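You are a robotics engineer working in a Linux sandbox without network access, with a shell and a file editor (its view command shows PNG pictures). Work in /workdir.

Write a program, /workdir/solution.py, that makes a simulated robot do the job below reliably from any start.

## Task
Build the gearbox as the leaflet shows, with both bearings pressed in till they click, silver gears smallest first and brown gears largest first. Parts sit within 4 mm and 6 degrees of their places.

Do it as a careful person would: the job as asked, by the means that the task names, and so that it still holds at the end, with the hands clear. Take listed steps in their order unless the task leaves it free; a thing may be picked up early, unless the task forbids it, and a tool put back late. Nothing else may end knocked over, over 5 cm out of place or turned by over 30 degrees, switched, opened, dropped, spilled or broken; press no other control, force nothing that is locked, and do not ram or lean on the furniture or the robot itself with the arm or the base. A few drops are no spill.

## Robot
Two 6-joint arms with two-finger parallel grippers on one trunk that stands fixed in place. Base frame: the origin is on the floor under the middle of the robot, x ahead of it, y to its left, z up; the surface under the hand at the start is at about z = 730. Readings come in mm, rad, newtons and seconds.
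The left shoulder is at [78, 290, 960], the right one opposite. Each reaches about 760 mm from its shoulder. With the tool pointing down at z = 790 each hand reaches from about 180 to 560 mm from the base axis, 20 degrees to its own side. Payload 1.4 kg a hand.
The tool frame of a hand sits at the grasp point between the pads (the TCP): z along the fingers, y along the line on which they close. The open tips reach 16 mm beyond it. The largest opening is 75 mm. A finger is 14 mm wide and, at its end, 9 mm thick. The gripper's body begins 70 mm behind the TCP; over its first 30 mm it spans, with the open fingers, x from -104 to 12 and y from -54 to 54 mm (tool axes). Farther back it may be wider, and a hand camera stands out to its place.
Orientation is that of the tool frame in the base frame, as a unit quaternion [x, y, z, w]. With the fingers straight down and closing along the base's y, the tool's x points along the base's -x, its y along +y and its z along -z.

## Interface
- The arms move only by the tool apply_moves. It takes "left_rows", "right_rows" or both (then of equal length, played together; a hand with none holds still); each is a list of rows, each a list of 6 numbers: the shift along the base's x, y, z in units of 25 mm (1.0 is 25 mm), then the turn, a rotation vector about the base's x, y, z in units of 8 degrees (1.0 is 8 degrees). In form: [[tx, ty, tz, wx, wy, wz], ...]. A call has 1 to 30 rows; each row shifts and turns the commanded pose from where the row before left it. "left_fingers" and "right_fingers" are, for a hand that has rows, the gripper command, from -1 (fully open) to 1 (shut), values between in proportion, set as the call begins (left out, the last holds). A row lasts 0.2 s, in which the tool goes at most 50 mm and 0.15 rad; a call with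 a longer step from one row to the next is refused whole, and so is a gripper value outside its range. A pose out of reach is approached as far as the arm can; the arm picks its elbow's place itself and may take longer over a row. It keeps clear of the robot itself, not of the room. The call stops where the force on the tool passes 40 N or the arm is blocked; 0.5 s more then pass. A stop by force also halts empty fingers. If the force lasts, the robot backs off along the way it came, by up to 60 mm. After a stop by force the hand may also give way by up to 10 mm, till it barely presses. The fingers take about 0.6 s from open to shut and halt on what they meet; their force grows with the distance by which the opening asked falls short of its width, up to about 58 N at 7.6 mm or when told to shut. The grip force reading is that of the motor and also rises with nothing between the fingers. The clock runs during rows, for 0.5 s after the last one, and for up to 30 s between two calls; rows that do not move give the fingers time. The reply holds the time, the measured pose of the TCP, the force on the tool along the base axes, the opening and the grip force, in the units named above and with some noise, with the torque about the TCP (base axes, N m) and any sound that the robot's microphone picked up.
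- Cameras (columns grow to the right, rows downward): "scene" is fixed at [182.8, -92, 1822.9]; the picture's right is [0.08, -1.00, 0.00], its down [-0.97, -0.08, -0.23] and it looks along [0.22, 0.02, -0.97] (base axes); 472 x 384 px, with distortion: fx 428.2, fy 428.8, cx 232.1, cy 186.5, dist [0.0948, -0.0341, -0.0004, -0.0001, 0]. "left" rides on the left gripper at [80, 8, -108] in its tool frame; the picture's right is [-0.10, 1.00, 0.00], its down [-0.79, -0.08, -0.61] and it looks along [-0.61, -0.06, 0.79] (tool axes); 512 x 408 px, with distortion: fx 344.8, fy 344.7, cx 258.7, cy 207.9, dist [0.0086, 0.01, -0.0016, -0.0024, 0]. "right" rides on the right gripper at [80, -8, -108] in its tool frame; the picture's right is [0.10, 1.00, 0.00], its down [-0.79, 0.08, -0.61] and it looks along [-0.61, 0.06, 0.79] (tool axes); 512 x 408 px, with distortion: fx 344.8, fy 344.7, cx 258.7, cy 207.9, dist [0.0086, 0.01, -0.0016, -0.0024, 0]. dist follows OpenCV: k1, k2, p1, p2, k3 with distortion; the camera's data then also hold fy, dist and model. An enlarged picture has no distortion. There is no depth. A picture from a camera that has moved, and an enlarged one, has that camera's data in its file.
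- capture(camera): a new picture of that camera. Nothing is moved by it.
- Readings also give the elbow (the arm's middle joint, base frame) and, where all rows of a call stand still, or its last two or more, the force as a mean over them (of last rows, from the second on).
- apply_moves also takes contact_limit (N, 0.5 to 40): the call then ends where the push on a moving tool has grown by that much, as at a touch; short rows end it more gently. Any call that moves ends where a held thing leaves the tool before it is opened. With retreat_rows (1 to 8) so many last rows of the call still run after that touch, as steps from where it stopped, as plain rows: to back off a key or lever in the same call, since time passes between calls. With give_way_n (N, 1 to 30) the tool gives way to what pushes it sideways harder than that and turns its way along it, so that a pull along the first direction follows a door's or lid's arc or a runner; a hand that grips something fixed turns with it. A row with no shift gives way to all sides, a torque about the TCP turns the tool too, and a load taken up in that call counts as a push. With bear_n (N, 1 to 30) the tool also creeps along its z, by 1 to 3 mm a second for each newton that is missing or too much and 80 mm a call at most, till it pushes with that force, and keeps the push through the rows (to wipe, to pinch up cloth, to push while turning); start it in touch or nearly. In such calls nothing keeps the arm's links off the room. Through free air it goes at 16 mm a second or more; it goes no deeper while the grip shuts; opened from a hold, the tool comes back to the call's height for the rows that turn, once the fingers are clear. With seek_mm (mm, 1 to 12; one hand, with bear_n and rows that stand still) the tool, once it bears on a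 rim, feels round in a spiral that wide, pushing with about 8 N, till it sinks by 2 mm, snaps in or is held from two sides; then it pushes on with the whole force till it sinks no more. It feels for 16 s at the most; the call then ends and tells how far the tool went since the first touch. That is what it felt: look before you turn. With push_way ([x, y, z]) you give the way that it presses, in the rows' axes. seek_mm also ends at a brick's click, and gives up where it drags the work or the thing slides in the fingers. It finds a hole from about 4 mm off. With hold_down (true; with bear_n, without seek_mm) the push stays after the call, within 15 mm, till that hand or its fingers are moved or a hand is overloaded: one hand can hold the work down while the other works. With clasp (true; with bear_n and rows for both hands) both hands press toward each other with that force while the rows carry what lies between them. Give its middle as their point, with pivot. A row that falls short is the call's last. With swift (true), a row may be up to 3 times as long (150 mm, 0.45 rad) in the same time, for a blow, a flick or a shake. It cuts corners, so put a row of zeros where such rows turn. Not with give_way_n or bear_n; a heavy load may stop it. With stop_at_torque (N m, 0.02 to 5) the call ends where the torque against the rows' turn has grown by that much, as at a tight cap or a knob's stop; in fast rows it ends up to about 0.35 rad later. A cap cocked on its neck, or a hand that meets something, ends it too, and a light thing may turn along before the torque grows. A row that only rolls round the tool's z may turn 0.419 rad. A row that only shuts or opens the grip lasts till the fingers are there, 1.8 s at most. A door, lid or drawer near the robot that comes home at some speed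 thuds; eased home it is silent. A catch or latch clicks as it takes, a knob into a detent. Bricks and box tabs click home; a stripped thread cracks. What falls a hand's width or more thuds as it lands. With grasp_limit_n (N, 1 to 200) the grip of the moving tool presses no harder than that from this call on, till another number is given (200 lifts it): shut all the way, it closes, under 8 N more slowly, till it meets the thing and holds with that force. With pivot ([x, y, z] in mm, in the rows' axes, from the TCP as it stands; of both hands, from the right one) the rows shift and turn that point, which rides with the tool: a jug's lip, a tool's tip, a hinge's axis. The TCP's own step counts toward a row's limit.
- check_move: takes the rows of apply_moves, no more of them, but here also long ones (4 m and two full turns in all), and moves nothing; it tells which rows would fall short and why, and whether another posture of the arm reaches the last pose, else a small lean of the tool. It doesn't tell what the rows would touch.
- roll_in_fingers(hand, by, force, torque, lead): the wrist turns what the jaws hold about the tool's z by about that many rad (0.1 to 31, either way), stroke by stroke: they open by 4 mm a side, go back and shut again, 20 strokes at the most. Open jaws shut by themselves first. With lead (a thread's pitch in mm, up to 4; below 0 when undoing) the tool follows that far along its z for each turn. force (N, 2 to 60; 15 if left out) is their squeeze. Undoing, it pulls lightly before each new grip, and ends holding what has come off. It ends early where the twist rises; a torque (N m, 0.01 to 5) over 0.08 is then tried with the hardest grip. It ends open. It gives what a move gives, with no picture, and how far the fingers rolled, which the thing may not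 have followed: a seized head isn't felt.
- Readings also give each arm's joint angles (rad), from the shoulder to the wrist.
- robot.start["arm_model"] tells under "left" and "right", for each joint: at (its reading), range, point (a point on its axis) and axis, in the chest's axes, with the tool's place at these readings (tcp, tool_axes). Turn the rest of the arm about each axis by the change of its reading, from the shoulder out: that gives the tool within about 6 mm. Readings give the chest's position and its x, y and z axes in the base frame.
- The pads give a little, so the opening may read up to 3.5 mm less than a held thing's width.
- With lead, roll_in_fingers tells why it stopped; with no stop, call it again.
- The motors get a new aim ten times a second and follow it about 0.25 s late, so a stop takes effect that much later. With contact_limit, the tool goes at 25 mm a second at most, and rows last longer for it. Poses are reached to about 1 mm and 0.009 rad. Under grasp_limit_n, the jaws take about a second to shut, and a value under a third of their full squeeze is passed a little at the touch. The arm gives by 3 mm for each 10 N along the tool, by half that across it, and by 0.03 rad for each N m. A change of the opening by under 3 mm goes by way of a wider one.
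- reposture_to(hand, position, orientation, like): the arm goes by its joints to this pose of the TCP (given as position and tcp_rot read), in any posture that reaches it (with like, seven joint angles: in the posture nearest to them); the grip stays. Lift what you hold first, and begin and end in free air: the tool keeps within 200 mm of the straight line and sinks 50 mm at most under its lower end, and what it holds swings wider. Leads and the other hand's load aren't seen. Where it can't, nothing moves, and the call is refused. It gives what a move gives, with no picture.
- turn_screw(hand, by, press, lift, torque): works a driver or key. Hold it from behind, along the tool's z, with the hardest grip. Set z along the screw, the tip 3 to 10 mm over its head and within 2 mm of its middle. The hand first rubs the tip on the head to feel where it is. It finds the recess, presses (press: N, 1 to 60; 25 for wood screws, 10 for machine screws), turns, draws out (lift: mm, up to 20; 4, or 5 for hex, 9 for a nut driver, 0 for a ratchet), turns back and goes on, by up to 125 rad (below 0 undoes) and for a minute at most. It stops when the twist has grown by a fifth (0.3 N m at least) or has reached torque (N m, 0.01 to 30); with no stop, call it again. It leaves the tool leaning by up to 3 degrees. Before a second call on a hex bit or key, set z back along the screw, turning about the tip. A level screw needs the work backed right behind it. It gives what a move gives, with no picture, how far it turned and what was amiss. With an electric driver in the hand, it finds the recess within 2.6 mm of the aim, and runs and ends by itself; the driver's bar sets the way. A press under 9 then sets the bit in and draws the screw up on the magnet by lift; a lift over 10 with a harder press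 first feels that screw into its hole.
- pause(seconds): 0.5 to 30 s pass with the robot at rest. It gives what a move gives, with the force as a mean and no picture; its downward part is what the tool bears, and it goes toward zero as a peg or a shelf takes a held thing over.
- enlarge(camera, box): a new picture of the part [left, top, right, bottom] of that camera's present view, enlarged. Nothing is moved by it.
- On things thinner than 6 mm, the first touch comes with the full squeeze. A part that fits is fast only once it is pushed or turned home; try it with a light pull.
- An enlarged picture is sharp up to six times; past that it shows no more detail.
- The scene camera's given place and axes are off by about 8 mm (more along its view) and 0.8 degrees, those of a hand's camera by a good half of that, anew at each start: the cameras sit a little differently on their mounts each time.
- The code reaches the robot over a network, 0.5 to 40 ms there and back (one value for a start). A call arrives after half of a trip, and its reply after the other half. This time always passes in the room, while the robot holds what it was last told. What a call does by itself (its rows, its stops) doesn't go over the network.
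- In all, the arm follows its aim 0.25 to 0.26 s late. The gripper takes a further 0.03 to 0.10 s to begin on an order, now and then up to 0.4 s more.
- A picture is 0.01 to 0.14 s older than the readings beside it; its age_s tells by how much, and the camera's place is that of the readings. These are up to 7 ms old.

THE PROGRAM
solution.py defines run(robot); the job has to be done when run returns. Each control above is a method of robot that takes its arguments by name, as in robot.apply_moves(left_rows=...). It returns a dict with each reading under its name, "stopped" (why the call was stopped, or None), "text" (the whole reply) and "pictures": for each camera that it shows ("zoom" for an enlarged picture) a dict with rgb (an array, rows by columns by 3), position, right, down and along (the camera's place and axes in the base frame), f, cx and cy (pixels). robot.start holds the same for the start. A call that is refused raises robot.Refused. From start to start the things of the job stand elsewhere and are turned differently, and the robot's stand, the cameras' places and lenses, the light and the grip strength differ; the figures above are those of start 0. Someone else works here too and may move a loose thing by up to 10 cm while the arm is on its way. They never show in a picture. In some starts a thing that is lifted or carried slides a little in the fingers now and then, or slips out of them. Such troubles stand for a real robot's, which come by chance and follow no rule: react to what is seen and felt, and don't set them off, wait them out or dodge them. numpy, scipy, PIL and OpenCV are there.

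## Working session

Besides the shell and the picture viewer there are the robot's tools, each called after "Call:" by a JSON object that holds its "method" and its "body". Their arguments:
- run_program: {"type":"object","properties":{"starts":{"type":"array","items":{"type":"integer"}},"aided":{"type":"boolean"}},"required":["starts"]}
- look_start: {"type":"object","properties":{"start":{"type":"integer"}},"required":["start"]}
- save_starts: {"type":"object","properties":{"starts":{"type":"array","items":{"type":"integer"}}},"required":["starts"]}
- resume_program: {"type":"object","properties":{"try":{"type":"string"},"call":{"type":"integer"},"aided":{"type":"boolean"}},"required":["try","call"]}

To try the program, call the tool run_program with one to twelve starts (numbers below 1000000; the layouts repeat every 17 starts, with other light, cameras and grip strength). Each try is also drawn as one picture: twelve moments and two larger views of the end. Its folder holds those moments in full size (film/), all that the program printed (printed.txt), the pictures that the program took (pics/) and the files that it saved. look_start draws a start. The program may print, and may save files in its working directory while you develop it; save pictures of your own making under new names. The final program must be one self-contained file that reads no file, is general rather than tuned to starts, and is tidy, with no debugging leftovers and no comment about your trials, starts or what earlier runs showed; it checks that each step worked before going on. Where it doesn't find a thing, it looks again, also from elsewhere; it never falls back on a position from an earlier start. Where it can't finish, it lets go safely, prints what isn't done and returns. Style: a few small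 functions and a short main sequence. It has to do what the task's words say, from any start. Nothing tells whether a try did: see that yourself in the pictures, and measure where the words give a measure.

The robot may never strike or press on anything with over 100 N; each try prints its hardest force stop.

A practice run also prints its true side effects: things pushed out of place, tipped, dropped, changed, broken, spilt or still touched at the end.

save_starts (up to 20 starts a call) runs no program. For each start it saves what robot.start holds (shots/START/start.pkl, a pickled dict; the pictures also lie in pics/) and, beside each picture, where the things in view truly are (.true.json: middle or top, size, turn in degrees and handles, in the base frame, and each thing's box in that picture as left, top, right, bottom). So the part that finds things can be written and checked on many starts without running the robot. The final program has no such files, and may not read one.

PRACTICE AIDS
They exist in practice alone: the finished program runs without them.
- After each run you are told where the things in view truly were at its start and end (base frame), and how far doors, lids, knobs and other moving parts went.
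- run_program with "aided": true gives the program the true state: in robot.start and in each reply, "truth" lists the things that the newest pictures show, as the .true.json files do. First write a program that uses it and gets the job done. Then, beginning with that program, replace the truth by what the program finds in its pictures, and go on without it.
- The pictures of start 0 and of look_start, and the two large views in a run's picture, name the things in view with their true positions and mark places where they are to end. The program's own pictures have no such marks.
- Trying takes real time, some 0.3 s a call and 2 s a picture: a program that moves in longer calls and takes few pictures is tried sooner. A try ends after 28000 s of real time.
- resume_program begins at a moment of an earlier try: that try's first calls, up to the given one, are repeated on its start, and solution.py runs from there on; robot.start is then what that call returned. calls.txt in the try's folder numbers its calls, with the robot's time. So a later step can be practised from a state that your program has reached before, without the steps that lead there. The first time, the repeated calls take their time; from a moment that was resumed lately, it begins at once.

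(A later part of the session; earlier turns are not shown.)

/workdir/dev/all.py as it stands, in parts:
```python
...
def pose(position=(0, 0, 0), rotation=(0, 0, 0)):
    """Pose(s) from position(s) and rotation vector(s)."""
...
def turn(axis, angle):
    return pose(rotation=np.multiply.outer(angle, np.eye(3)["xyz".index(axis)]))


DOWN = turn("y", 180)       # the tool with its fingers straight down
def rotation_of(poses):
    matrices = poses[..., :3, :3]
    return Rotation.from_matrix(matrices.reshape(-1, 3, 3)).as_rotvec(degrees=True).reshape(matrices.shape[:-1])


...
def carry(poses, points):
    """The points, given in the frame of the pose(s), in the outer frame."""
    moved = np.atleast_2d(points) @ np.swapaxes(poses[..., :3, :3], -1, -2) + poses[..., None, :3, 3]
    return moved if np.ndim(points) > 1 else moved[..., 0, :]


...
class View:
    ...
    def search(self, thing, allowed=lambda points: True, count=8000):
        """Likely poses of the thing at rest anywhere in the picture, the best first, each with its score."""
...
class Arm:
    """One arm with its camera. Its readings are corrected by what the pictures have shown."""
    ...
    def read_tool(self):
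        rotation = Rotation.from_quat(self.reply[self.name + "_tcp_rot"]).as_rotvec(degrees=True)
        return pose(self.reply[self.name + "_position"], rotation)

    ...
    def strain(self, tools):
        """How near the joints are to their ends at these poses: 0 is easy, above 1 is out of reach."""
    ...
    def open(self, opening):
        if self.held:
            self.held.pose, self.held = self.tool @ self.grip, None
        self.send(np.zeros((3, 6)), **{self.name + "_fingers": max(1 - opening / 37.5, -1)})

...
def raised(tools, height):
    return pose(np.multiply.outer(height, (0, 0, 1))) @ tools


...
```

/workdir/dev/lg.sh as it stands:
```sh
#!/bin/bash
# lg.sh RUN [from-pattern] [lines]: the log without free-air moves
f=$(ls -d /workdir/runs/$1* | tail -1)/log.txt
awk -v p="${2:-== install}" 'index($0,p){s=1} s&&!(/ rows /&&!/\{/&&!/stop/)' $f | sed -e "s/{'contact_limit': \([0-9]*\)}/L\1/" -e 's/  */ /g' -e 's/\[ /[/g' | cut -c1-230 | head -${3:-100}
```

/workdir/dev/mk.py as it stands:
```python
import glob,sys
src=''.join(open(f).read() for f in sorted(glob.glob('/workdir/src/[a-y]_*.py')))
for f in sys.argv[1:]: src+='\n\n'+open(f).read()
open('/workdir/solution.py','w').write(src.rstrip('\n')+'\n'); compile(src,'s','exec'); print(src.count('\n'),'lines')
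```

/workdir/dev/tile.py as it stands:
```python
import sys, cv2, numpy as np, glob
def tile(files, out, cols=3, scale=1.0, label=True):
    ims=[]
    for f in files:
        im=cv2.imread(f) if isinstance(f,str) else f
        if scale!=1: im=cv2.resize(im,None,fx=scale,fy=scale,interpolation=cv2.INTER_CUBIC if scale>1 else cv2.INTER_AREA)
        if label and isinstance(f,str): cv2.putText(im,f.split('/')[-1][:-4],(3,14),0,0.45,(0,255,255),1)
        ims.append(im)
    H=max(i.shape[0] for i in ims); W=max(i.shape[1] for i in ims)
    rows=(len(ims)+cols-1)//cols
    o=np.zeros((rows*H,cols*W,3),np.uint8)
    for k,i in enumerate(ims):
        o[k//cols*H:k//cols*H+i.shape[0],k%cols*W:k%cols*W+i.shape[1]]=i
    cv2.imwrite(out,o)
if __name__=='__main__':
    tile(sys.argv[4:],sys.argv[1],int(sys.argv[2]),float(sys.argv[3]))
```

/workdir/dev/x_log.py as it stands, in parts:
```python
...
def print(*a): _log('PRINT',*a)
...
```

View /workdir/dev/t.png

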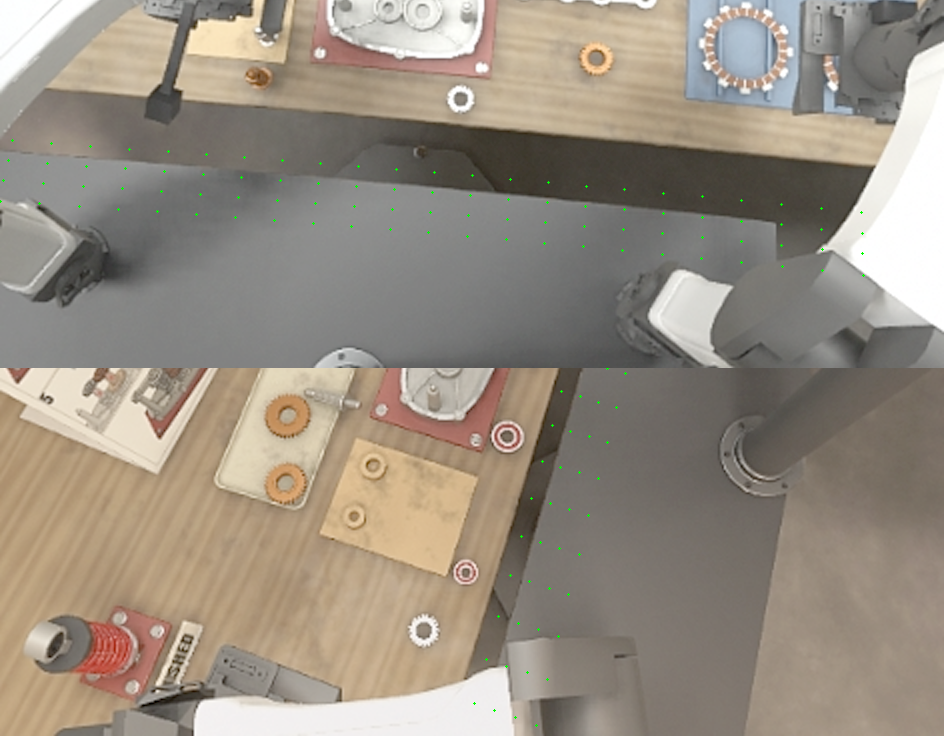

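```bash
cd /workdir/dev; cat > x_probe.py <<'E'
import pickle
def run(robot):
    out=[]; arm=Arm(robot,'left'); T0=arm.read_tool(); f=open('log.txt','w')
    def check(T,arm=arm,T0=T0):
        hi=raised(T,max(1000-T[2,3],0)); rows=[]
        for A,B in((T0,hi),(hi,T)): rows.append(np.r_[(B-A)[:3,3]/25,rotation_of(B@inv(A))/8].tolist())
        r=robot.check_move(**{arm.name+'_rows':rows}); return r
    k=0
    for y in(190,30):
      for head in(-90,-45,0,45,75):
        for pitch in(-20,0,20):
          for x in(210,225,240,260):
            T=pose((x,y,750))@turn('z',head)@turn('y',-pitch)@DOWN
            if arm.strain(T)>1: continue
            r=check(T); print(y,head,pitch,x,'s%.2f'%arm.strain(T),r['text'].replace('\n',' | ')[:330],file=f,flush=True)
    arm=Arm(robot,'right'); T0=arm.read_tool()
    for pitch in (35,40,45,50,55):
        for r_ in (660,675,690,705):
            T=pose((60,-300,0))@turn('z',-5)@pose((r_,0,745))@turn('y',-pitch)@DOWN
            r=check(T,arm,T0); print('far',pitch,r_,'s%.2f'%arm.strain(T),r['text'].replace('\n',' | ')[:330],file=f,flush=True)
E
python3 mk.py x_probe.py
```

```text
1304 lines
```

Call:
{"method": "run_program", "body": {"starts": [5]}}

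```text
start 5: the program ran to its end; ended at 2 s after 124 calls; force stops 0; side effects: none; picture: runs/019_start5/film.png
truly, at the start (base frame, mm): silver gear shaft middle [450.0, 55.0, 746.0], turned 74.0 degrees; small silver gear middle [250.0, 279.0, 736.0], turned 58.0 degrees; medium silver gear middle [301.0, -304.0, 736.0], turned 152.0 degrees; large silver gear middle [510.0, -290.0, 740.0], turned 103.0 degrees; brown gear shaft middle [311.0, -167.0, 777.0], turned -44.0 degrees; large brown gear middle [495.0, 92.0, 740.0], turned 114.0 degrees; medium brown gear middle [465.0, 172.0, 740.0], turned 60.0 degrees; small brown gear middle [487.0, -47.0, 740.0], turned 12.0 degrees; shaft bridge middle [231.0, -162.0, 736.0], turned 93.0 degrees; small red-sealed bearing middle [225.0, 203.0, 734.0], turned 145.0 degrees; large red-sealed bearing middle [226.0, 32.0, 736.0], turned -75.0 degrees; yellow bump stop middle [290.0, 430.0, 741.0], turned -90.0 degrees; black spring cap middle [390.0, 410.0, 739.0], turned -90.0 degrees; spring collar middle [290.0, 660.0, 739.0], turned -90.0 degrees; red shock spring middle [460.0, 650.0, 787.0], turned -90.0 degrees; long gear tray middle [498.0, -71.0, 735.0], turned -89.0 degrees
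truly, at the end (base frame, mm): silver gear shaft middle [450.0, 55.0, 746.0], turned 74.0 degrees; small silver gear middle [250.0, 279.0, 736.0], turned 58.0 degrees; medium silver gear middle [301.0, -304.0, 736.0], turned 152.0 degrees; large silver gear middle [510.0, -290.0, 740.0], turned 103.0 degrees; brown gear shaft middle [311.0, -167.0, 777.0], turned -44.0 degrees; large brown gear middle [495.0, 92.0, 740.0], turned 114.0 degrees; medium brown gear middle [465.0, 172.0, 740.0], turned 60.0 degrees; small brown gear middle [487.0, -47.0, 740.0], turned 12.0 degrees; shaft bridge middle [231.0, -162.0, 736.0], turned 93.0 degrees; small red-sealed bearing middle [225.0, 203.0, 734.0], turned 145.0 degrees; large red-sealed bearing middle [226.0, 32.0, 736.0], turned -75.0 degrees; yellow bump stop middle [290.0, 430.0, 741.0], turned -90.0 degrees; black spring cap middle [390.0, 410.0, 739.0], turned -90.0 degrees; spring collar middle [290.0, 660.0, 739.0], turned -90.0 degrees; red shock spring middle [460.0, 650.0, 787.0], turned -90.0 degrees; long gear tray middle [498.0, -71.0, 735.0], turned -89.0 degrees
```

```bash
cd /workdir; head -2 runs/019_start5/log.txt; echo; grep -v far runs/019_start5/log.txt | awk '{k=$1" "$2" "$3" "$4" "$5; $1=$2=$3=$4=$5=""; print k"|"$0}' | grep -v -i "all rows\|every row" | cut -c1-260 | head -30; grep far runs/019_start5/log.txt | cut -c1-170
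```

```text
190 -90 -20 210 s0.00 left hand would fall short: row 1, 2 (row 1: joint 4 at its end (1 is at the shoulder); short by 30.0 mm and 0.192 rad; no clear posture reaches the last pose from here; it does with the tool turned by [0.0, 0.489, 0.175] rad about the base axes)
190 -90 -20 225 s0.00 left hand would fall short: row 1, 2 (row 1: joint 4 at its end (1 is at the shoulder); short by 23.0 mm and 0.14 rad; no clear posture reaches the last pose from here; it does with the tool turned by [0.0, 0.244, 0.087] rad about the base axes)

190 -90 -20 210 s0.00|     left hand would fall short: row 1, 2 (row 1: joint 4 at its end (1 is at the shoulder); short by 30.0 mm and 0.192 rad; no clear posture reaches the last pose from here; it does with the tool turned by [0.0, 0.489, 0.175] rad about t
190 -90 -20 225 s0.00|     left hand would fall short: row 1, 2 (row 1: joint 4 at its end (1 is at the shoulder); short by 23.0 mm and 0.14 rad; no clear posture reaches the last pose from here; it does with the tool turned by [0.0, 0.244, 0.087] rad about th
190 -90 -20 240 s0.00|     left hand would fall short: row 1 (row 1: joint 4 at its end (1 is at the shoulder); short by 20.0 mm and 0.14 rad; another posture of the arm reaches the last pose)
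190 -90 -20 260 s0.00|     left hand would fall short: row 1 (row 1: joint 4 at its end (1 is at the shoulder); short by 15.0 mm and 0.105 rad; another posture of the arm reaches the last pose)
190 -90 0 210 s0.04|     left hand would fall short: row 2 (row 2: the arm would meet the robot's body; short by 123.0 mm and 0.0 rad; no clear posture reaches the last pose from here; it does with the tool turned by [0.0, 0.524, 0.0] rad about the base axes)
190 -90 0 225 s0.00|     left hand would fall short: row 2 (row 2: the arm would meet the robot's body; short by 74.0 mm and 0.0 rad; no clear posture reaches the last pose from here; it does with the tool turned by [0.0, 0.262, 0.0] rad about the base axes)
190 -90 20 210 s0.88|     left hand would fall short: row 2 (row 2: the arm would meet the robot's body; short by 125.0 mm and 0.0 rad; no clear posture reaches the last pose from here; it does with the tool turned by [0.0, 0.489, -0.175] rad about the base ax
190 -90 20 225 s0.66|     left hand would fall short: row 2 (row 2: the arm would meet the robot's body; short by 78.0 mm and 0.0 rad; no clear posture reaches the last pose from here; it does with the tool turned by [0.0, 0.244, -0.087] rad about the base axe
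190 -45 -20 210 s0.00|     left hand would fall short: row 1 (row 1: joint 4 at its end (1 is at the shoulder); short by 78.0 mm and 0.262 rad; another posture of the arm reaches the last pose)
190 -45 -20 225 s0.00|     left hand would fall short: row 1 (row 1: joint 4 at its end (1 is at the shoulder); short by 76.0 mm and 0.262 rad; another posture of the arm reaches the last pose)
190 -45 -20 240 s0.00|     left hand would fall short: row 1 (row 1: joint 4 at its end (1 is at the shoulder); short by 76.0 mm and 0.262 rad; another posture of the arm reaches the last pose)
190 -45 -20 260 s0.00|     left hand would fall short: row 1 (row 1: joint 4 at its end (1 is at the shoulder); short by 77.0 mm and 0.279 rad; another posture of the arm reaches the last pose)
190 -45 0 210 s0.00|     left hand would fall short: row 2 (row 2: the arm would meet the robot's body; short by 77.0 mm and 0.0 rad; no clear posture reaches the last pose from here; it does with the tool turned by [-0.192, 0.192, 0.0] rad about the base axes
190 -45 0 225 s0.00|     left hand would fall short: row 2 (row 2: the arm would meet the robot's body; short by 4.0 mm and 0.0 rad; no clear posture reaches the last pose from here; it does with the tool turned by [-0.192, 0.192, 0.0] rad about the base axes)
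190 -45 20 225 s0.97|     left hand would fall short: row 2 (row 2: the arm would meet the robot's body; short by 66.0 mm and 0.0 rad; no clear posture reaches the last pose from here; it does with the tool turned by [-0.349, 0.349, -0.175] rad about the base 
190 -45 20 240 s0.76|     left hand would fall short: row 2 (row 2: the arm would meet the robot's body; short by 41.0 mm and 0.0 rad; no clear posture reaches the last pose from here; it does with the tool turned by [-0.175, 0.175, -0.087] rad about the base 
190 -45 20 260 s0.47|     left hand would fall short: row 2 (row 2: the arm would meet the robot's body; short by 29.0 mm and 0.0 rad; no clear posture reaches the last pose from here; it does with the tool turned by [-0.175, 0.175, -0.087] rad about the base 
190 0 -20 210 s0.00|     left hand would fall short: row 1 (row 1: joint 4 at its end (1 is at the shoulder); short by 84.0 mm and 0.122 rad; another posture of the arm reaches the last pose)
190 0 -20 225 s0.00|     left hand would fall short: row 1 (row 1: joint 4 at its end (1 is at the shoulder); short by 83.0 mm and 0.122 rad; another posture of the arm reaches the last pose)
190 0 -20 240 s0.00|     left hand would fall short: row 1 (row 1: joint 4 at its end (1 is at the shoulder); short by 83.0 mm and 0.122 rad; another posture of the arm reaches the last pose)
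190 0 -20 260 s0.00|     left hand would fall short: row 1 (row 1: joint 4 at its end (1 is at the shoulder); short by 88.0 mm and 0.14 rad; another posture of the arm reaches the last pose)
190 0 0 210 s0.00|     left hand would fall short: row 2 (row 2: the arm would meet the robot's body; short by 4.0 mm and 0.0 rad; no clear posture reaches the last pose from here; it does with the tool turned by [-0.192, 0.192, 0.0] rad about the base axes)
190 0 0 225 s0.00|     left hand would fall short: row 2 (row 2: the arm would meet the robot's body; short by 4.0 mm and 0.0 rad; no clear posture reaches the last pose from here; it does with the tool turned by [-0.192, 0.192, 0.0] rad about the base axes)
190 0 0 240 s0.00|     left hand would fall short: row 2 (row 2: the arm would meet the robot's body; short by 4.0 mm and 0.0 rad; no clear posture reaches the last pose from here; it does with the tool turned by [-0.192, 0.192, 0.0] rad about the base axes)
190 0 20 225 s0.86|     left hand would fall short: row 2 (row 2: the arm would meet the robot's body; short by 50.0 mm and 0.0 rad; no clear posture reaches the last pose from here; it does with the tool turned by [0.0, 0.524, 0.0] rad about the base axes)
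190 0 20 240 s0.67|     left hand would fall short: row 2 (row 2: the arm would meet the robot's body; short by 41.0 mm and 0.0 rad; no clear posture reaches the last pose from here; it does with the tool turned by [0.0, 0.524, 0.0] rad about the base axes)
190 0 20 260 s0.41|     left hand would fall short: row 2 (row 2: the arm would meet the robot's body; short by 41.0 mm and 0.0 rad; no clear posture reaches the last pose from here; it does with the tool turned by [-0.349, 0.367, -0.122] rad about the base ax
190 45 0 210 s0.33|     left hand would fall short: row 2 (row 2: the arm would meet the robot's body; short by 77.0 mm and 0.0 rad; no clear posture reaches the last pose from here; it does with the tool turned by [-0.192, 0.192, 0.0] rad about the base axes)
190 45 0 225 s0.10|     left hand would fall short: row 2 (row 2: the arm would meet the robot's body; short by 4.0 mm and 0.0 rad; no clear posture reaches the last pose from here; it does with the tool turned by [-0.262, 0.0, 0.0] rad about the base axes)
190 45 20 210 s0.56|     left hand would fall short: row 2 (row 2: the arm would meet the robot's body; short by 100.0 mm and 0.0 rad; no clear posture reaches the last pose from here; it does with the tool turned by [-0.367, 0.367, 0.0] rad about the base axe
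far 35 660 s1.55 right hand would fall short: row 1, 2 (row 1: joint 4 at its end (1 is at the shoulder); short by 167.0 mm and 0.227 rad; no clear posture reaches the la
far 35 675 s1.89 right hand would fall short: row 1, 2 (row 1: joint 4 at its end (1 is at the shoulder); short by 189.0 mm and 0.244 rad; no clear posture reaches the la
far 35 690 s2.23 right hand would fall short: row 1, 2 (row 1: joint 4 at its end (1 is at the shoulder); short by 212.0 mm and 0.262 rad; no clear posture reaches the la
far 35 705 s2.57 right hand would fall short: row 1, 2 (row 1: joint 4 at its end (1 is at the shoulder); short by 233.0 mm and 0.279 rad; no clear posture reaches the la
far 40 660 s1.12 right hand would fall short: row 1, 2 (row 1: the arm can't take that pose from this posture; short by 134.0 mm and 0.192 rad; no clear posture reaches t
far 40 675 s1.46 right hand would fall short: row 1, 2 (row 1: the arm can't take that pose from this posture; short by 162.0 mm and 0.227 rad; no clear posture reaches t
far 40 690 s1.80 right hand would fall short: row 1, 2 (row 1: joint 4 at its end (1 is at the shoulder); short by 186.0 mm and 0.262 rad; no clear posture reaches the la
far 40 705 s2.14 right hand would fall short: row 1, 2 (row 1: joint 4 at its end (1 is at the shoulder); short by 209.0 mm and 0.297 rad; no clear posture reaches the la
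far 45 660 s0.71 right hand would fall short: row 1, 2 (row 1: the arm can't take that pose from this posture; short by 95.0 mm and 0.157 rad; another posture of the arm 
far 45 675 s1.05 right hand would fall short: row 1, 2 (row 1: the arm can't take that pose from this posture; short by 126.0 mm and 0.209 rad; another posture of the arm
far 45 690 s1.39 right hand would fall short: row 1, 2 (row 1: the arm can't take that pose from this posture; short by 153.0 mm and 0.244 rad; no clear posture reaches t
far 45 705 s1.73 right hand would fall short: row 1, 2 (row 1: the arm can't take that pose from this posture; short by 175.0 mm and 0.262 rad; no clear posture reaches t
far 50 660 s0.34 right hand would fall short: row 1 (row 1: the arm is stretched; short by 47.0 mm and 0.087 rad; another posture of the arm reaches the last pose)
far 50 675 s0.68 right hand would fall short: row 1, 2 (row 1: the arm can't take that pose from this posture; short by 80.0 mm and 0.14 rad; another posture of the arm r
far 50 690 s1.02 right hand would fall short: row 1, 2 (row 1: the arm can't take that pose from this posture; short by 111.0 mm and 0.192 rad; another posture of the arm
far 50 705 s1.36 right hand would fall short: row 1, 2 (row 1: the arm can't take that pose from this posture; short by 141.0 mm and 0.244 rad; no clear posture reaches t
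far 55 660 s0.00 every row is in reach
far 55 675 s0.34 right hand would fall short: row 1 (row 1: the arm is stretched; short by 30.0 mm and 0.052 rad; another posture of the arm reaches the last pose)
far 55 690 s0.68 right hand would fall short: row 1, 2 (row 1: the arm is stretched; short by 63.0 mm and 0.122 rad; another posture of the arm reaches the last pose)
far 55 705 s1.02 right hand would fall short: row 1, 2 (row 1: the arm is stretched; short by 95.0 mm and 0.175 rad; another posture of the arm reaches the last pose)
```

```bash
cd /workdir; dev/lg.sh 018_start10 "== install brown" 60 | grep -v "rows 3 \[0. 0" | cut -c1-170
```

```text
 364.8 == install brown shaft calls 281
 364.8 == pick brown shaft calls 281
 364.8 plan brown shaft cost 14.5 right slant 80 pitch 2 head -2 at [430.4 -118.7 746.4]
 371.4 see#121 housing 0.06 c1.0 [312.5 -122.1 750. ] d [-0.2 0. -0. ] tilt 0.3
 371.4 see#122 brown shaft 0.58 c0.9 [432.2 -119.7 737.6] d [1.8 -1. -8.8] tilt 75.8
 371.4 plan brown shaft cost 14.7 right slant 80 pitch 5 head -1 at [432.2 -119.7 747.2]
 375.4 see#124 brown shaft 0.64 c1.0 [430.3 -118.8 755.2] d [-2. 0.9 8.1] tilt 79.4
 379.9 r rows 14 [6.2 3. -60.6 0.8 2.5 -0.1] L14 -> [435.7 -120.2 802.2] F [-2.3 -1. 0.5] w 34.2 s0.00 
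 379.9 see#125 brown shaft 0.66 c1.0 [431. -118.3 753.5] d [0.7 0.5 -1.7] tilt 79.5
 380.9 r rows 1 [0.5 -0.1 -4.2 -0.4 0.4 -0.3] L14 -> [440.4 -118.8 796.6] F [-3.8 -2.1 1.3] w 34.2 s0.00 
 380.9 see#126 brown shaft 0.67 c1.0 [429.9 -119.5 752.3] d [-1.1 -1.2 -1.2] tilt 79.6
 382.5 r rows 1 [-2. -1.1 -0.6 -0.4 0.4 -0.2] L14 -> [434.6 -120.4 793.1] F [2.2 2. 0.8] w 34.2 s0.00 
 382.5 see#127 brown shaft 0.69 c1.0 [430.2 -118.2 752.7] d [0.3 1.3 0.4] tilt 79.3
 382.5 steer off 2.24
 384.6 r rows 6 [2.1 0.5 -23.1 -0. 0. 0. ] L14 -> [436.2 -119.2 774.1] F [-0.2 -0.5 1.9] w 34.2 s0.00 
 384.6 see#128 brown shaft 0.73 c1.0 [430.3 -117.8 751.5] d [0. 0.4 -1.2] tilt 79.5
 386.6 r rows 5 [0. 0. 0. 0. 0. 0.] {'right_fingers': 1} -> [436.3 -119.3 773.6] F [-2.8 -1.1 3.8] w 18.8 s0.00 
 390.7 see#129 brown shaft 0.65 c1.0 [430.9 -118.5 856. ] d [-0.1 0.4 -0. ] tilt 79.4
 390.7 hold brown shaft [2.3 0.4 19.9] slant 79.4 side -0.8 w 18.6
 390.7 == set_down right calls 303
 395.8 see#130 housing 0.73 c1.0 [313.1 -126.6 752.2] d [0.3 -4.5 2.2] tilt 2.4
 395.8 err [46.6 -186.7 109.8] tilt 93.7
 401.6 r rows 20 [-2.9 -16.5 -85.4 -1.4 -1.8 1.4] L14 -> [385.3 -302. 787.5] F [-0.2 0.1 -0.4] w 18.1 s0.00 
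 403.9 r rows 10 [-2.6 -3.7 -44.2 -0.3 0.2 -0.3] L8 -> [382.8 -307.9 761.4] F [3. 2.2 1.2] w 18.1 s0.00 STOP the force on the tool changed by
 411.3 == pick brown shaft calls 312
 411.3 plan brown shaft cost 18.8 right slant 65 pitch 30 head 58 at [376.9 -316.6 743. ]
 416.5 see#131 brown shaft 0.65 c1.0 [373.6 -315.4 741.2] d [-3.3 1.2 -1.8] tilt 94.2
 416.5 plan brown shaft cost 21.9 right slant 65 pitch 29 head 57 at [373.6 -315.4 741.6]
 419.8 see#133 brown shaft 0.68 c1.0 [372.5 -314.9 740.9] d [-1.1 0.5 -0.8] tilt 93.9
 426.8 r rows 20 [-14.3 -26.4 -82.4 1.3 0.3 -0.4] L14 -> [376.8 -300.3 776.3] F [-2.9 -0.8 1.5] w 34.2 s0.00 
 426.8 see#134 brown shaft 0.72 c1.0 [372.3 -314.1 740.7] d [-0.2 0.8 -0.1] tilt 94.3
 427.6 r rows 1 [1.5 -0.2 0. -0.1 -0.4 0.6] L14 -> [379. -300. 776.3] F [-1. 0. 0.9] w 34.2 s0.00 
 427.6 see#135 brown shaft 0.71 c1.0 [372. -315.3 741.1] d [-0.3 -1.2 0.3] tilt 94.5
 427.6 steer off 1.03
 429.4 r rows 5 [0.7 -0.6 -22.4 -0. 0. -0. ] L14 -> [378.8 -301.2 753.9] F [-0.4 -0.1 2.4] w 34.2 s0.00 
 429.4 see#136 brown shaft 0.74 c1.0 [373.5 -314.8 742.5] d [1.5 0.6 1.5] tilt 94.9
 431.3 r rows 5 [0. 0. 0. 0. 0. 0.] {'right_fingers': 1} -> [380. -299.5 753.8] F [-1.4 -0.7 2.5] w 19.3 s0.00 
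 435.5 see#137 brown shaft 0.71 c1.0 [375.8 -312.1 853.8] d [-0.6 -0.3 -0.8] tilt 94.0
 435.5 hold brown shaft [3.7 0.3 16.7] slant 65.6 side -0.1 w 19.3
 435.5 == place right brown shaft calls 331
 445.3 see#138 housing 0.27 c1.0 [318.9 -111.7 778.4] d [6.1 10.4 28.4] tilt 4.2
 450.0 r rows 23 [74.4 -8.4 -66.3 2.1 -2.9 -2.6] L14 -> [230.7 -133.5 899.1] F [-0.4 -0.6 -0.4] w 19.3 s0.85 
 450.0 see#139 brown shaft 0.61 c1.0 [246.2 -136.7 883.6] d [0.8 -0.1 0.1] tilt 2.6
 450.0 hold brown shaft [3.3 0.3 17.2] slant 64.3 side -0.2 w 19.3
 450.0 see#140 housing 0.10 c1.0 [309.1 -122.3 756.8] d [-3.7 -0.1 6.8] tilt 13.9
 450.0 see#141 housing 0.21 c1.0 [323. -103. 763.2] d [10.2 19.1 13.2] tilt 13.9
 450.0 PRINT Trying again: lost sight of the housing.
 450.0 == set_down right calls 341
 465.3 see#142 housing 0.10 c1.0 [322.9 -132.3 759.3] d [10.1 -10.2 9.3] tilt 1.6
 472.8 r rows 21 [16.1 31.1 -86.2 3.1 -1.1 0.2] L14 -> [496.8 -343.4 779.4] F [-1.1 -0.6 -0.5] w 19.3 s0.63 
 477.1 r rows 10 [0.4 0.8 -41.4 -0.2 -0.1 0.3] L8 -> [501.4 -337. 761.6] F [-0.3 -0.9 -0.6] w 19.3 s0.63 STOP the force on the tool changed by
 484.3 == pick brown shaft calls 353
 484.3 plan brown shaft cost 16.7 right slant 55 pitch 42 head -124 at [508.9 -324.2 749.6]
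 492.5 see#143 brown shaft 0.75 c1.0 [510.1 -327.8 747. ] d [1.2 -3.6 -2.5] tilt 94.4
 492.5 plan brown shaft cost 21.9 right slant 60 pitch 35 head -124 at [510.1 -327.8 741.9]
```

```bash
cd /workdir/dev; cat > x_probe.py <<'E'
import pickle
def run(robot):
    out=[]; arm=Arm(robot,'left'); T0=arm.read_tool(); R=np.random.default_rng(1)
    while len(out)<900:
        T=pose((R.uniform(205,360),R.uniform(-200,380),R.uniform(745,880)))@turn('z',R.uniform(-180,180))@turn('y',-R.uniform(-35,70))@turn('x',R.normal(0,5))@DOWN
        P=carry(T,np.array([(-108,58,-66),(-108,-58,-66),(16,58,-66),(16,-58,-66),(80,0,-108),(-44,0,-167)]))
        if arm.strain(T)>.95 or P[:,0].min()>235 or P[:,2].min()<740: continue
        r=robot.check_move(left_rows=[np.r_[(T-T0)[:3,3]/25,rotation_of(T@inv(T0))/8].tolist()])
        out.append((T,r['text']))
    pickle.dump(out,open('probe.pkl','wb'))
E
python3 mk.py x_probe.py
```

```text
1294 lines
```

Call:
{"method": "run_program", "body": {"starts": [5]}}

```text
start 5: the program ran to its end; ended at 15 s after 900 calls; force stops 0; side effects: none; picture: runs/020_start5/film.png
truly, at the start (base frame, mm): silver gear shaft middle [450.0, 55.0, 746.0], turned 74.0 degrees; small silver gear middle [250.0, 279.0, 736.0], turned 58.0 degrees; medium silver gear middle [301.0, -304.0, 736.0], turned 152.0 degrees; large silver gear middle [510.0, -290.0, 740.0], turned 103.0 degrees; brown gear shaft middle [311.0, -167.0, 777.0], turned -44.0 degrees; large brown gear middle [495.0, 92.0, 740.0], turned 114.0 degrees; medium brown gear middle [465.0, 172.0, 740.0], turned 60.0 degrees; small brown gear middle [487.0, -47.0, 740.0], turned 12.0 degrees; shaft bridge middle [231.0, -162.0, 736.0], turned 93.0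 degrees; small red-sealed bearing middle [225.0, 203.0, 734.0], turned 145.0 degrees; large red-sealed bearing middle [226.0, 32.0, 736.0], turned -75.0 degrees; yellow bump stop middle [290.0, 430.0, 741.0], turned -90.0 degrees; black spring cap middle [390.0, 410.0, 739.0], turned -90.0 degrees; spring collar middle [290.0, 660.0, 739.0], turned -90.0 degrees; red shock spring middle [460.0, 650.0, 787.0], turned -90.0 degrees; long gear tray middle [498.0, -71.0, 735.0], turned -89.0 degrees
truly, at the end (base frame, mm): silver gear shaft middle [450.0, 55.0, 746.0], turned 74.0 degrees; small silver gear middle [250.0, 279.0, 736.0], turned 58.0 degrees; medium silver gear middle [301.0, -304.0, 736.0], turned 152.0 degrees; large silver gear middle [510.0, -290.0, 740.0], turned 103.0 degrees; brown gear shaft middle [311.0, -167.0, 777.0], turned -44.0 degrees; large brown gear middle [495.0, 92.0, 740.0], turned 114.0 degrees; medium brown gear middle [465.0, 172.0, 740.0], turned 60.0 degrees; small brown gear middle [487.0, -47.0, 740.0], turned 12.0 degrees; shaft bridge middle [231.0, -162.0, 736.0], turned 93.0 degrees; small red-sealed bearing middle [225.0, 203.0, 734.0], turned 145.0 degrees; large red-sealed bearing middle [226.0, 32.0, 736.0], turned -75.0 degrees; yellow bump stop middle [290.0, 430.0, 741.0], turned -90.0 degrees; black spring cap middle [390.0, 410.0, 739.0], turned -90.0 degrees; spring collar middle [290.0, 660.0, 739.0], turned -90.0 degrees; red shock spring middle [460.0, 650.0, 787.0], turned -90.0 degrees; long gear tray middle [498.0, -71.0, 735.0], turned -89.0 degrees
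```

```bash
cd /workdir/dev; cat > c4.py <<'E'
from lib import *
import collections,re
D=pickle.load(open('/workdir/runs/020_start5/probe.pkl','rb'))
T=np.array([d[0] for d in D]); bad=np.array(['no clear posture' in d[1] for d in D]); print(bad.mean())
print(collections.Counter((re.search(r'row 1: ([^;]*)',d[1])[1] if 'row 1:' in d[1] else 'ok',b) for d,b in zip(D,bad)).most_common(12))
def gap(P,T=T,top=893,bot=-1e4):
    Q=carry(T,P); d=np.stack([Q[...,0]-170,Q[...,2]-top,bot-Q[...,2]],-1)
    return (norm(np.maximum(d,0),axis=-1)+np.minimum(d.max(-1),0))
def table(g,name):
    print(name,[(lo,int(((g>=lo)&(g<lo+10)).sum()),round(float(bad[(g>=lo)&(g<lo+10)].mean()),2)) for lo in range(-30,70,10) if((g>=lo)&(g<lo+10)).any()])
body=np.array([(x,y,z) for x in(-104,12) for y in(-54,54) for z in(-70,-100)],float)
cam=np.array([(80,0,-108.)]); wr=np.array([(-44,0,-167.)])
gb,gc,gw=gap(body).min(1),gap(cam).min(1),gap(wr).min(1)
table(gb,'body');table(gc,'cam');table(gw,'wrist')
# greedy spheres
R=np.random.default_rng(0); C=R.uniform((-120,-70,-230),(120,70,-40),(4000,3)); G=gap(C); left=bad.copy()
for k in range(6):
    r=np.sort(G[~bad],0)[3]-.01; hit=(G<r)&left[:,None]; j=hit.sum(0).argmax(); print(C[j].round(),r[j].round(1),hit[:,j].sum(),'of',left.sum()); left&=~hit[:,j]
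for nm,g in(('all',np.minimum(np.minimum(gb,gc),gw-35)),): table(g,nm)
E
python3 c4.py 2>&1 | grep -v Warn
```

```text
0.4022222222222222
[(('ok', np.False_), 519), (("the arm would meet the robot's body", np.True_), 205), (('the arm would meet the other arm', np.True_), 155), (("the arm would meet the robot's body", np.False_), 10), (('the arm would meet the other arm', np.False_), 9), (('joint 6 at its end (1 is at the shoulder)', np.True_), 2)]
body [(-30, 29, 1.0), (-20, 40, 0.82), (-10, 68, 0.71), (0, 48, 0.54), (10, 81, 0.46), (20, 91, 0.32), (30, 79, 0.27), (40, 101, 0.32), (50, 90, 0.21), (60, 86, 0.23)]
cam [(-30, 13, 0.77), (-20, 25, 0.56), (-10, 31, 0.68), (0, 36, 0.58), (10, 44, 0.41), (20, 42, 0.24), (30, 52, 0.27), (40, 49, 0.29), (50, 84, 0.3), (60, 54, 0.3)]
wrist [(-10, 2, 1.0), (0, 3, 1.0), (10, 12, 0.83), (20, 15, 1.0), (30, 18, 0.83), (40, 11, 0.55), (50, 27, 0.67), (60, 34, 0.68)]
[ -37.   -6. -108.] 53.4 114 of 362
[  82.  -17. -133.] -7.8 46 of 248
[-50. -41. -74.] 24.2 28 of 202
[ 112.   46. -123.] -29.7 13 of 174
[-114.  -65.  -44.] -20.6 12 of 161
[  6. -58. -43.] -2.1 8 of 149
all [(-30, 36, 0.92), (-20, 60, 0.68), (-10, 77, 0.66), (0, 68, 0.5), (10, 86, 0.3), (20, 92, 0.24), (30, 88, 0.22), (40, 96, 0.24), (50, 99, 0.2), (60, 81, 0.2)]
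```

```bash
cd /workdir/dev; sed -i "s/^T=np.array/O=np.array([d[0][:3,3] for d in D if 'other arm' in d[1]]); print(O.min(0),O.max(0)); D=[d for d in D if 'other arm' not in d[1] and 'joint 6' not in d[1]]\nT=np.array/" c4.py; cat >> c4.py <<'E'
for pts,rs in (([(80,0,-135),(-44,0,-167),(-44,0,-110)],[0,50,55]),):
    g=np.minimum((gap(np.array(pts,float))-rs).min(1),gb); table(g,'model')
E
python3 c4.py 2>&1 | grep -v Warn; python3 - <<'E'
import pickle
for s in (5,0): 
    S=pickle.load(open(f'/workdir/shots/{s}/start.pkl','rb')); print(S['left_position'],S['right_position'],S['chest position'])
E
```

```text
[ 205.02 -199.93  746.04] [359.97  55.78 879.56]
0.279291553133515
[(('ok', np.False_), 519), (("the arm would meet the robot's body", np.True_), 205), (("the arm would meet the robot's body", np.False_), 10)]
body [(-30, 24, 1.0), (-20, 32, 0.81), (-10, 63, 0.68), (0, 38, 0.47), (10, 64, 0.33), (20, 73, 0.19), (30, 62, 0.06), (40, 81, 0.15), (50, 75, 0.05), (60, 67, 0.01)]
cam [(-30, 11, 0.82), (-20, 23, 0.57), (-10, 26, 0.65), (0, 30, 0.5), (10, 38, 0.32), (20, 35, 0.11), (30, 38, 0.05), (40, 39, 0.13), (50, 68, 0.13), (60, 42, 0.1)]
wrist [(-10, 2, 1.0), (0, 3, 1.0), (10, 12, 0.83), (20, 15, 1.0), (30, 17, 0.82), (40, 9, 0.44), (50, 25, 0.68), (60, 28, 0.64)]
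[ -37.   -6. -108.] 53.4 104 of 205
[  82.  -17. -133.] -7.8 39 of 101
[-25. -42. -52.] 20.4 20 of 62
[-82. -63. -57.] -2.8 13 of 42
[ 112.   46. -123.] -29.7 9 of 29
[ -3.  55. -53.] 11.5 7 of 20
all [(-30, 29, 0.93), (-20, 50, 0.66), (-10, 68, 0.63), (0, 55, 0.38), (10, 70, 0.17), (20, 71, 0.06), (30, 69, 0.0), (40, 74, 0.01), (50, 80, 0.01), (60, 65, 0.0)]
model [(-30, 34, 1.0), (-20, 42, 0.83), (-10, 68, 0.62), (0, 53, 0.34), (10, 65, 0.09), (20, 68, 0.03), (30, 78, 0.0), (40, 81, 0.01), (50, 67, 0.01), (60, 58, 0.0)]
[285.4, 420.4, 981.4] [290.3, -166.6, 1014.2] [0.4, -0.1, 959.4]
[300.5, 144.2, 984.0] [273.0, -448.1, 982.6] [0.6, 0.8, 960.4]
```

```bash
cd /workdir/dev; python3 -c "
import cv2,numpy as np
a=[cv2.imread(f'/workdir/runs/018_start{s}/clutter.png',0)[280:1120,170:760].T for s in (5,10)]
cv2.imwrite('t.png',np.hstack(a))"
```

```text
(no output)
```

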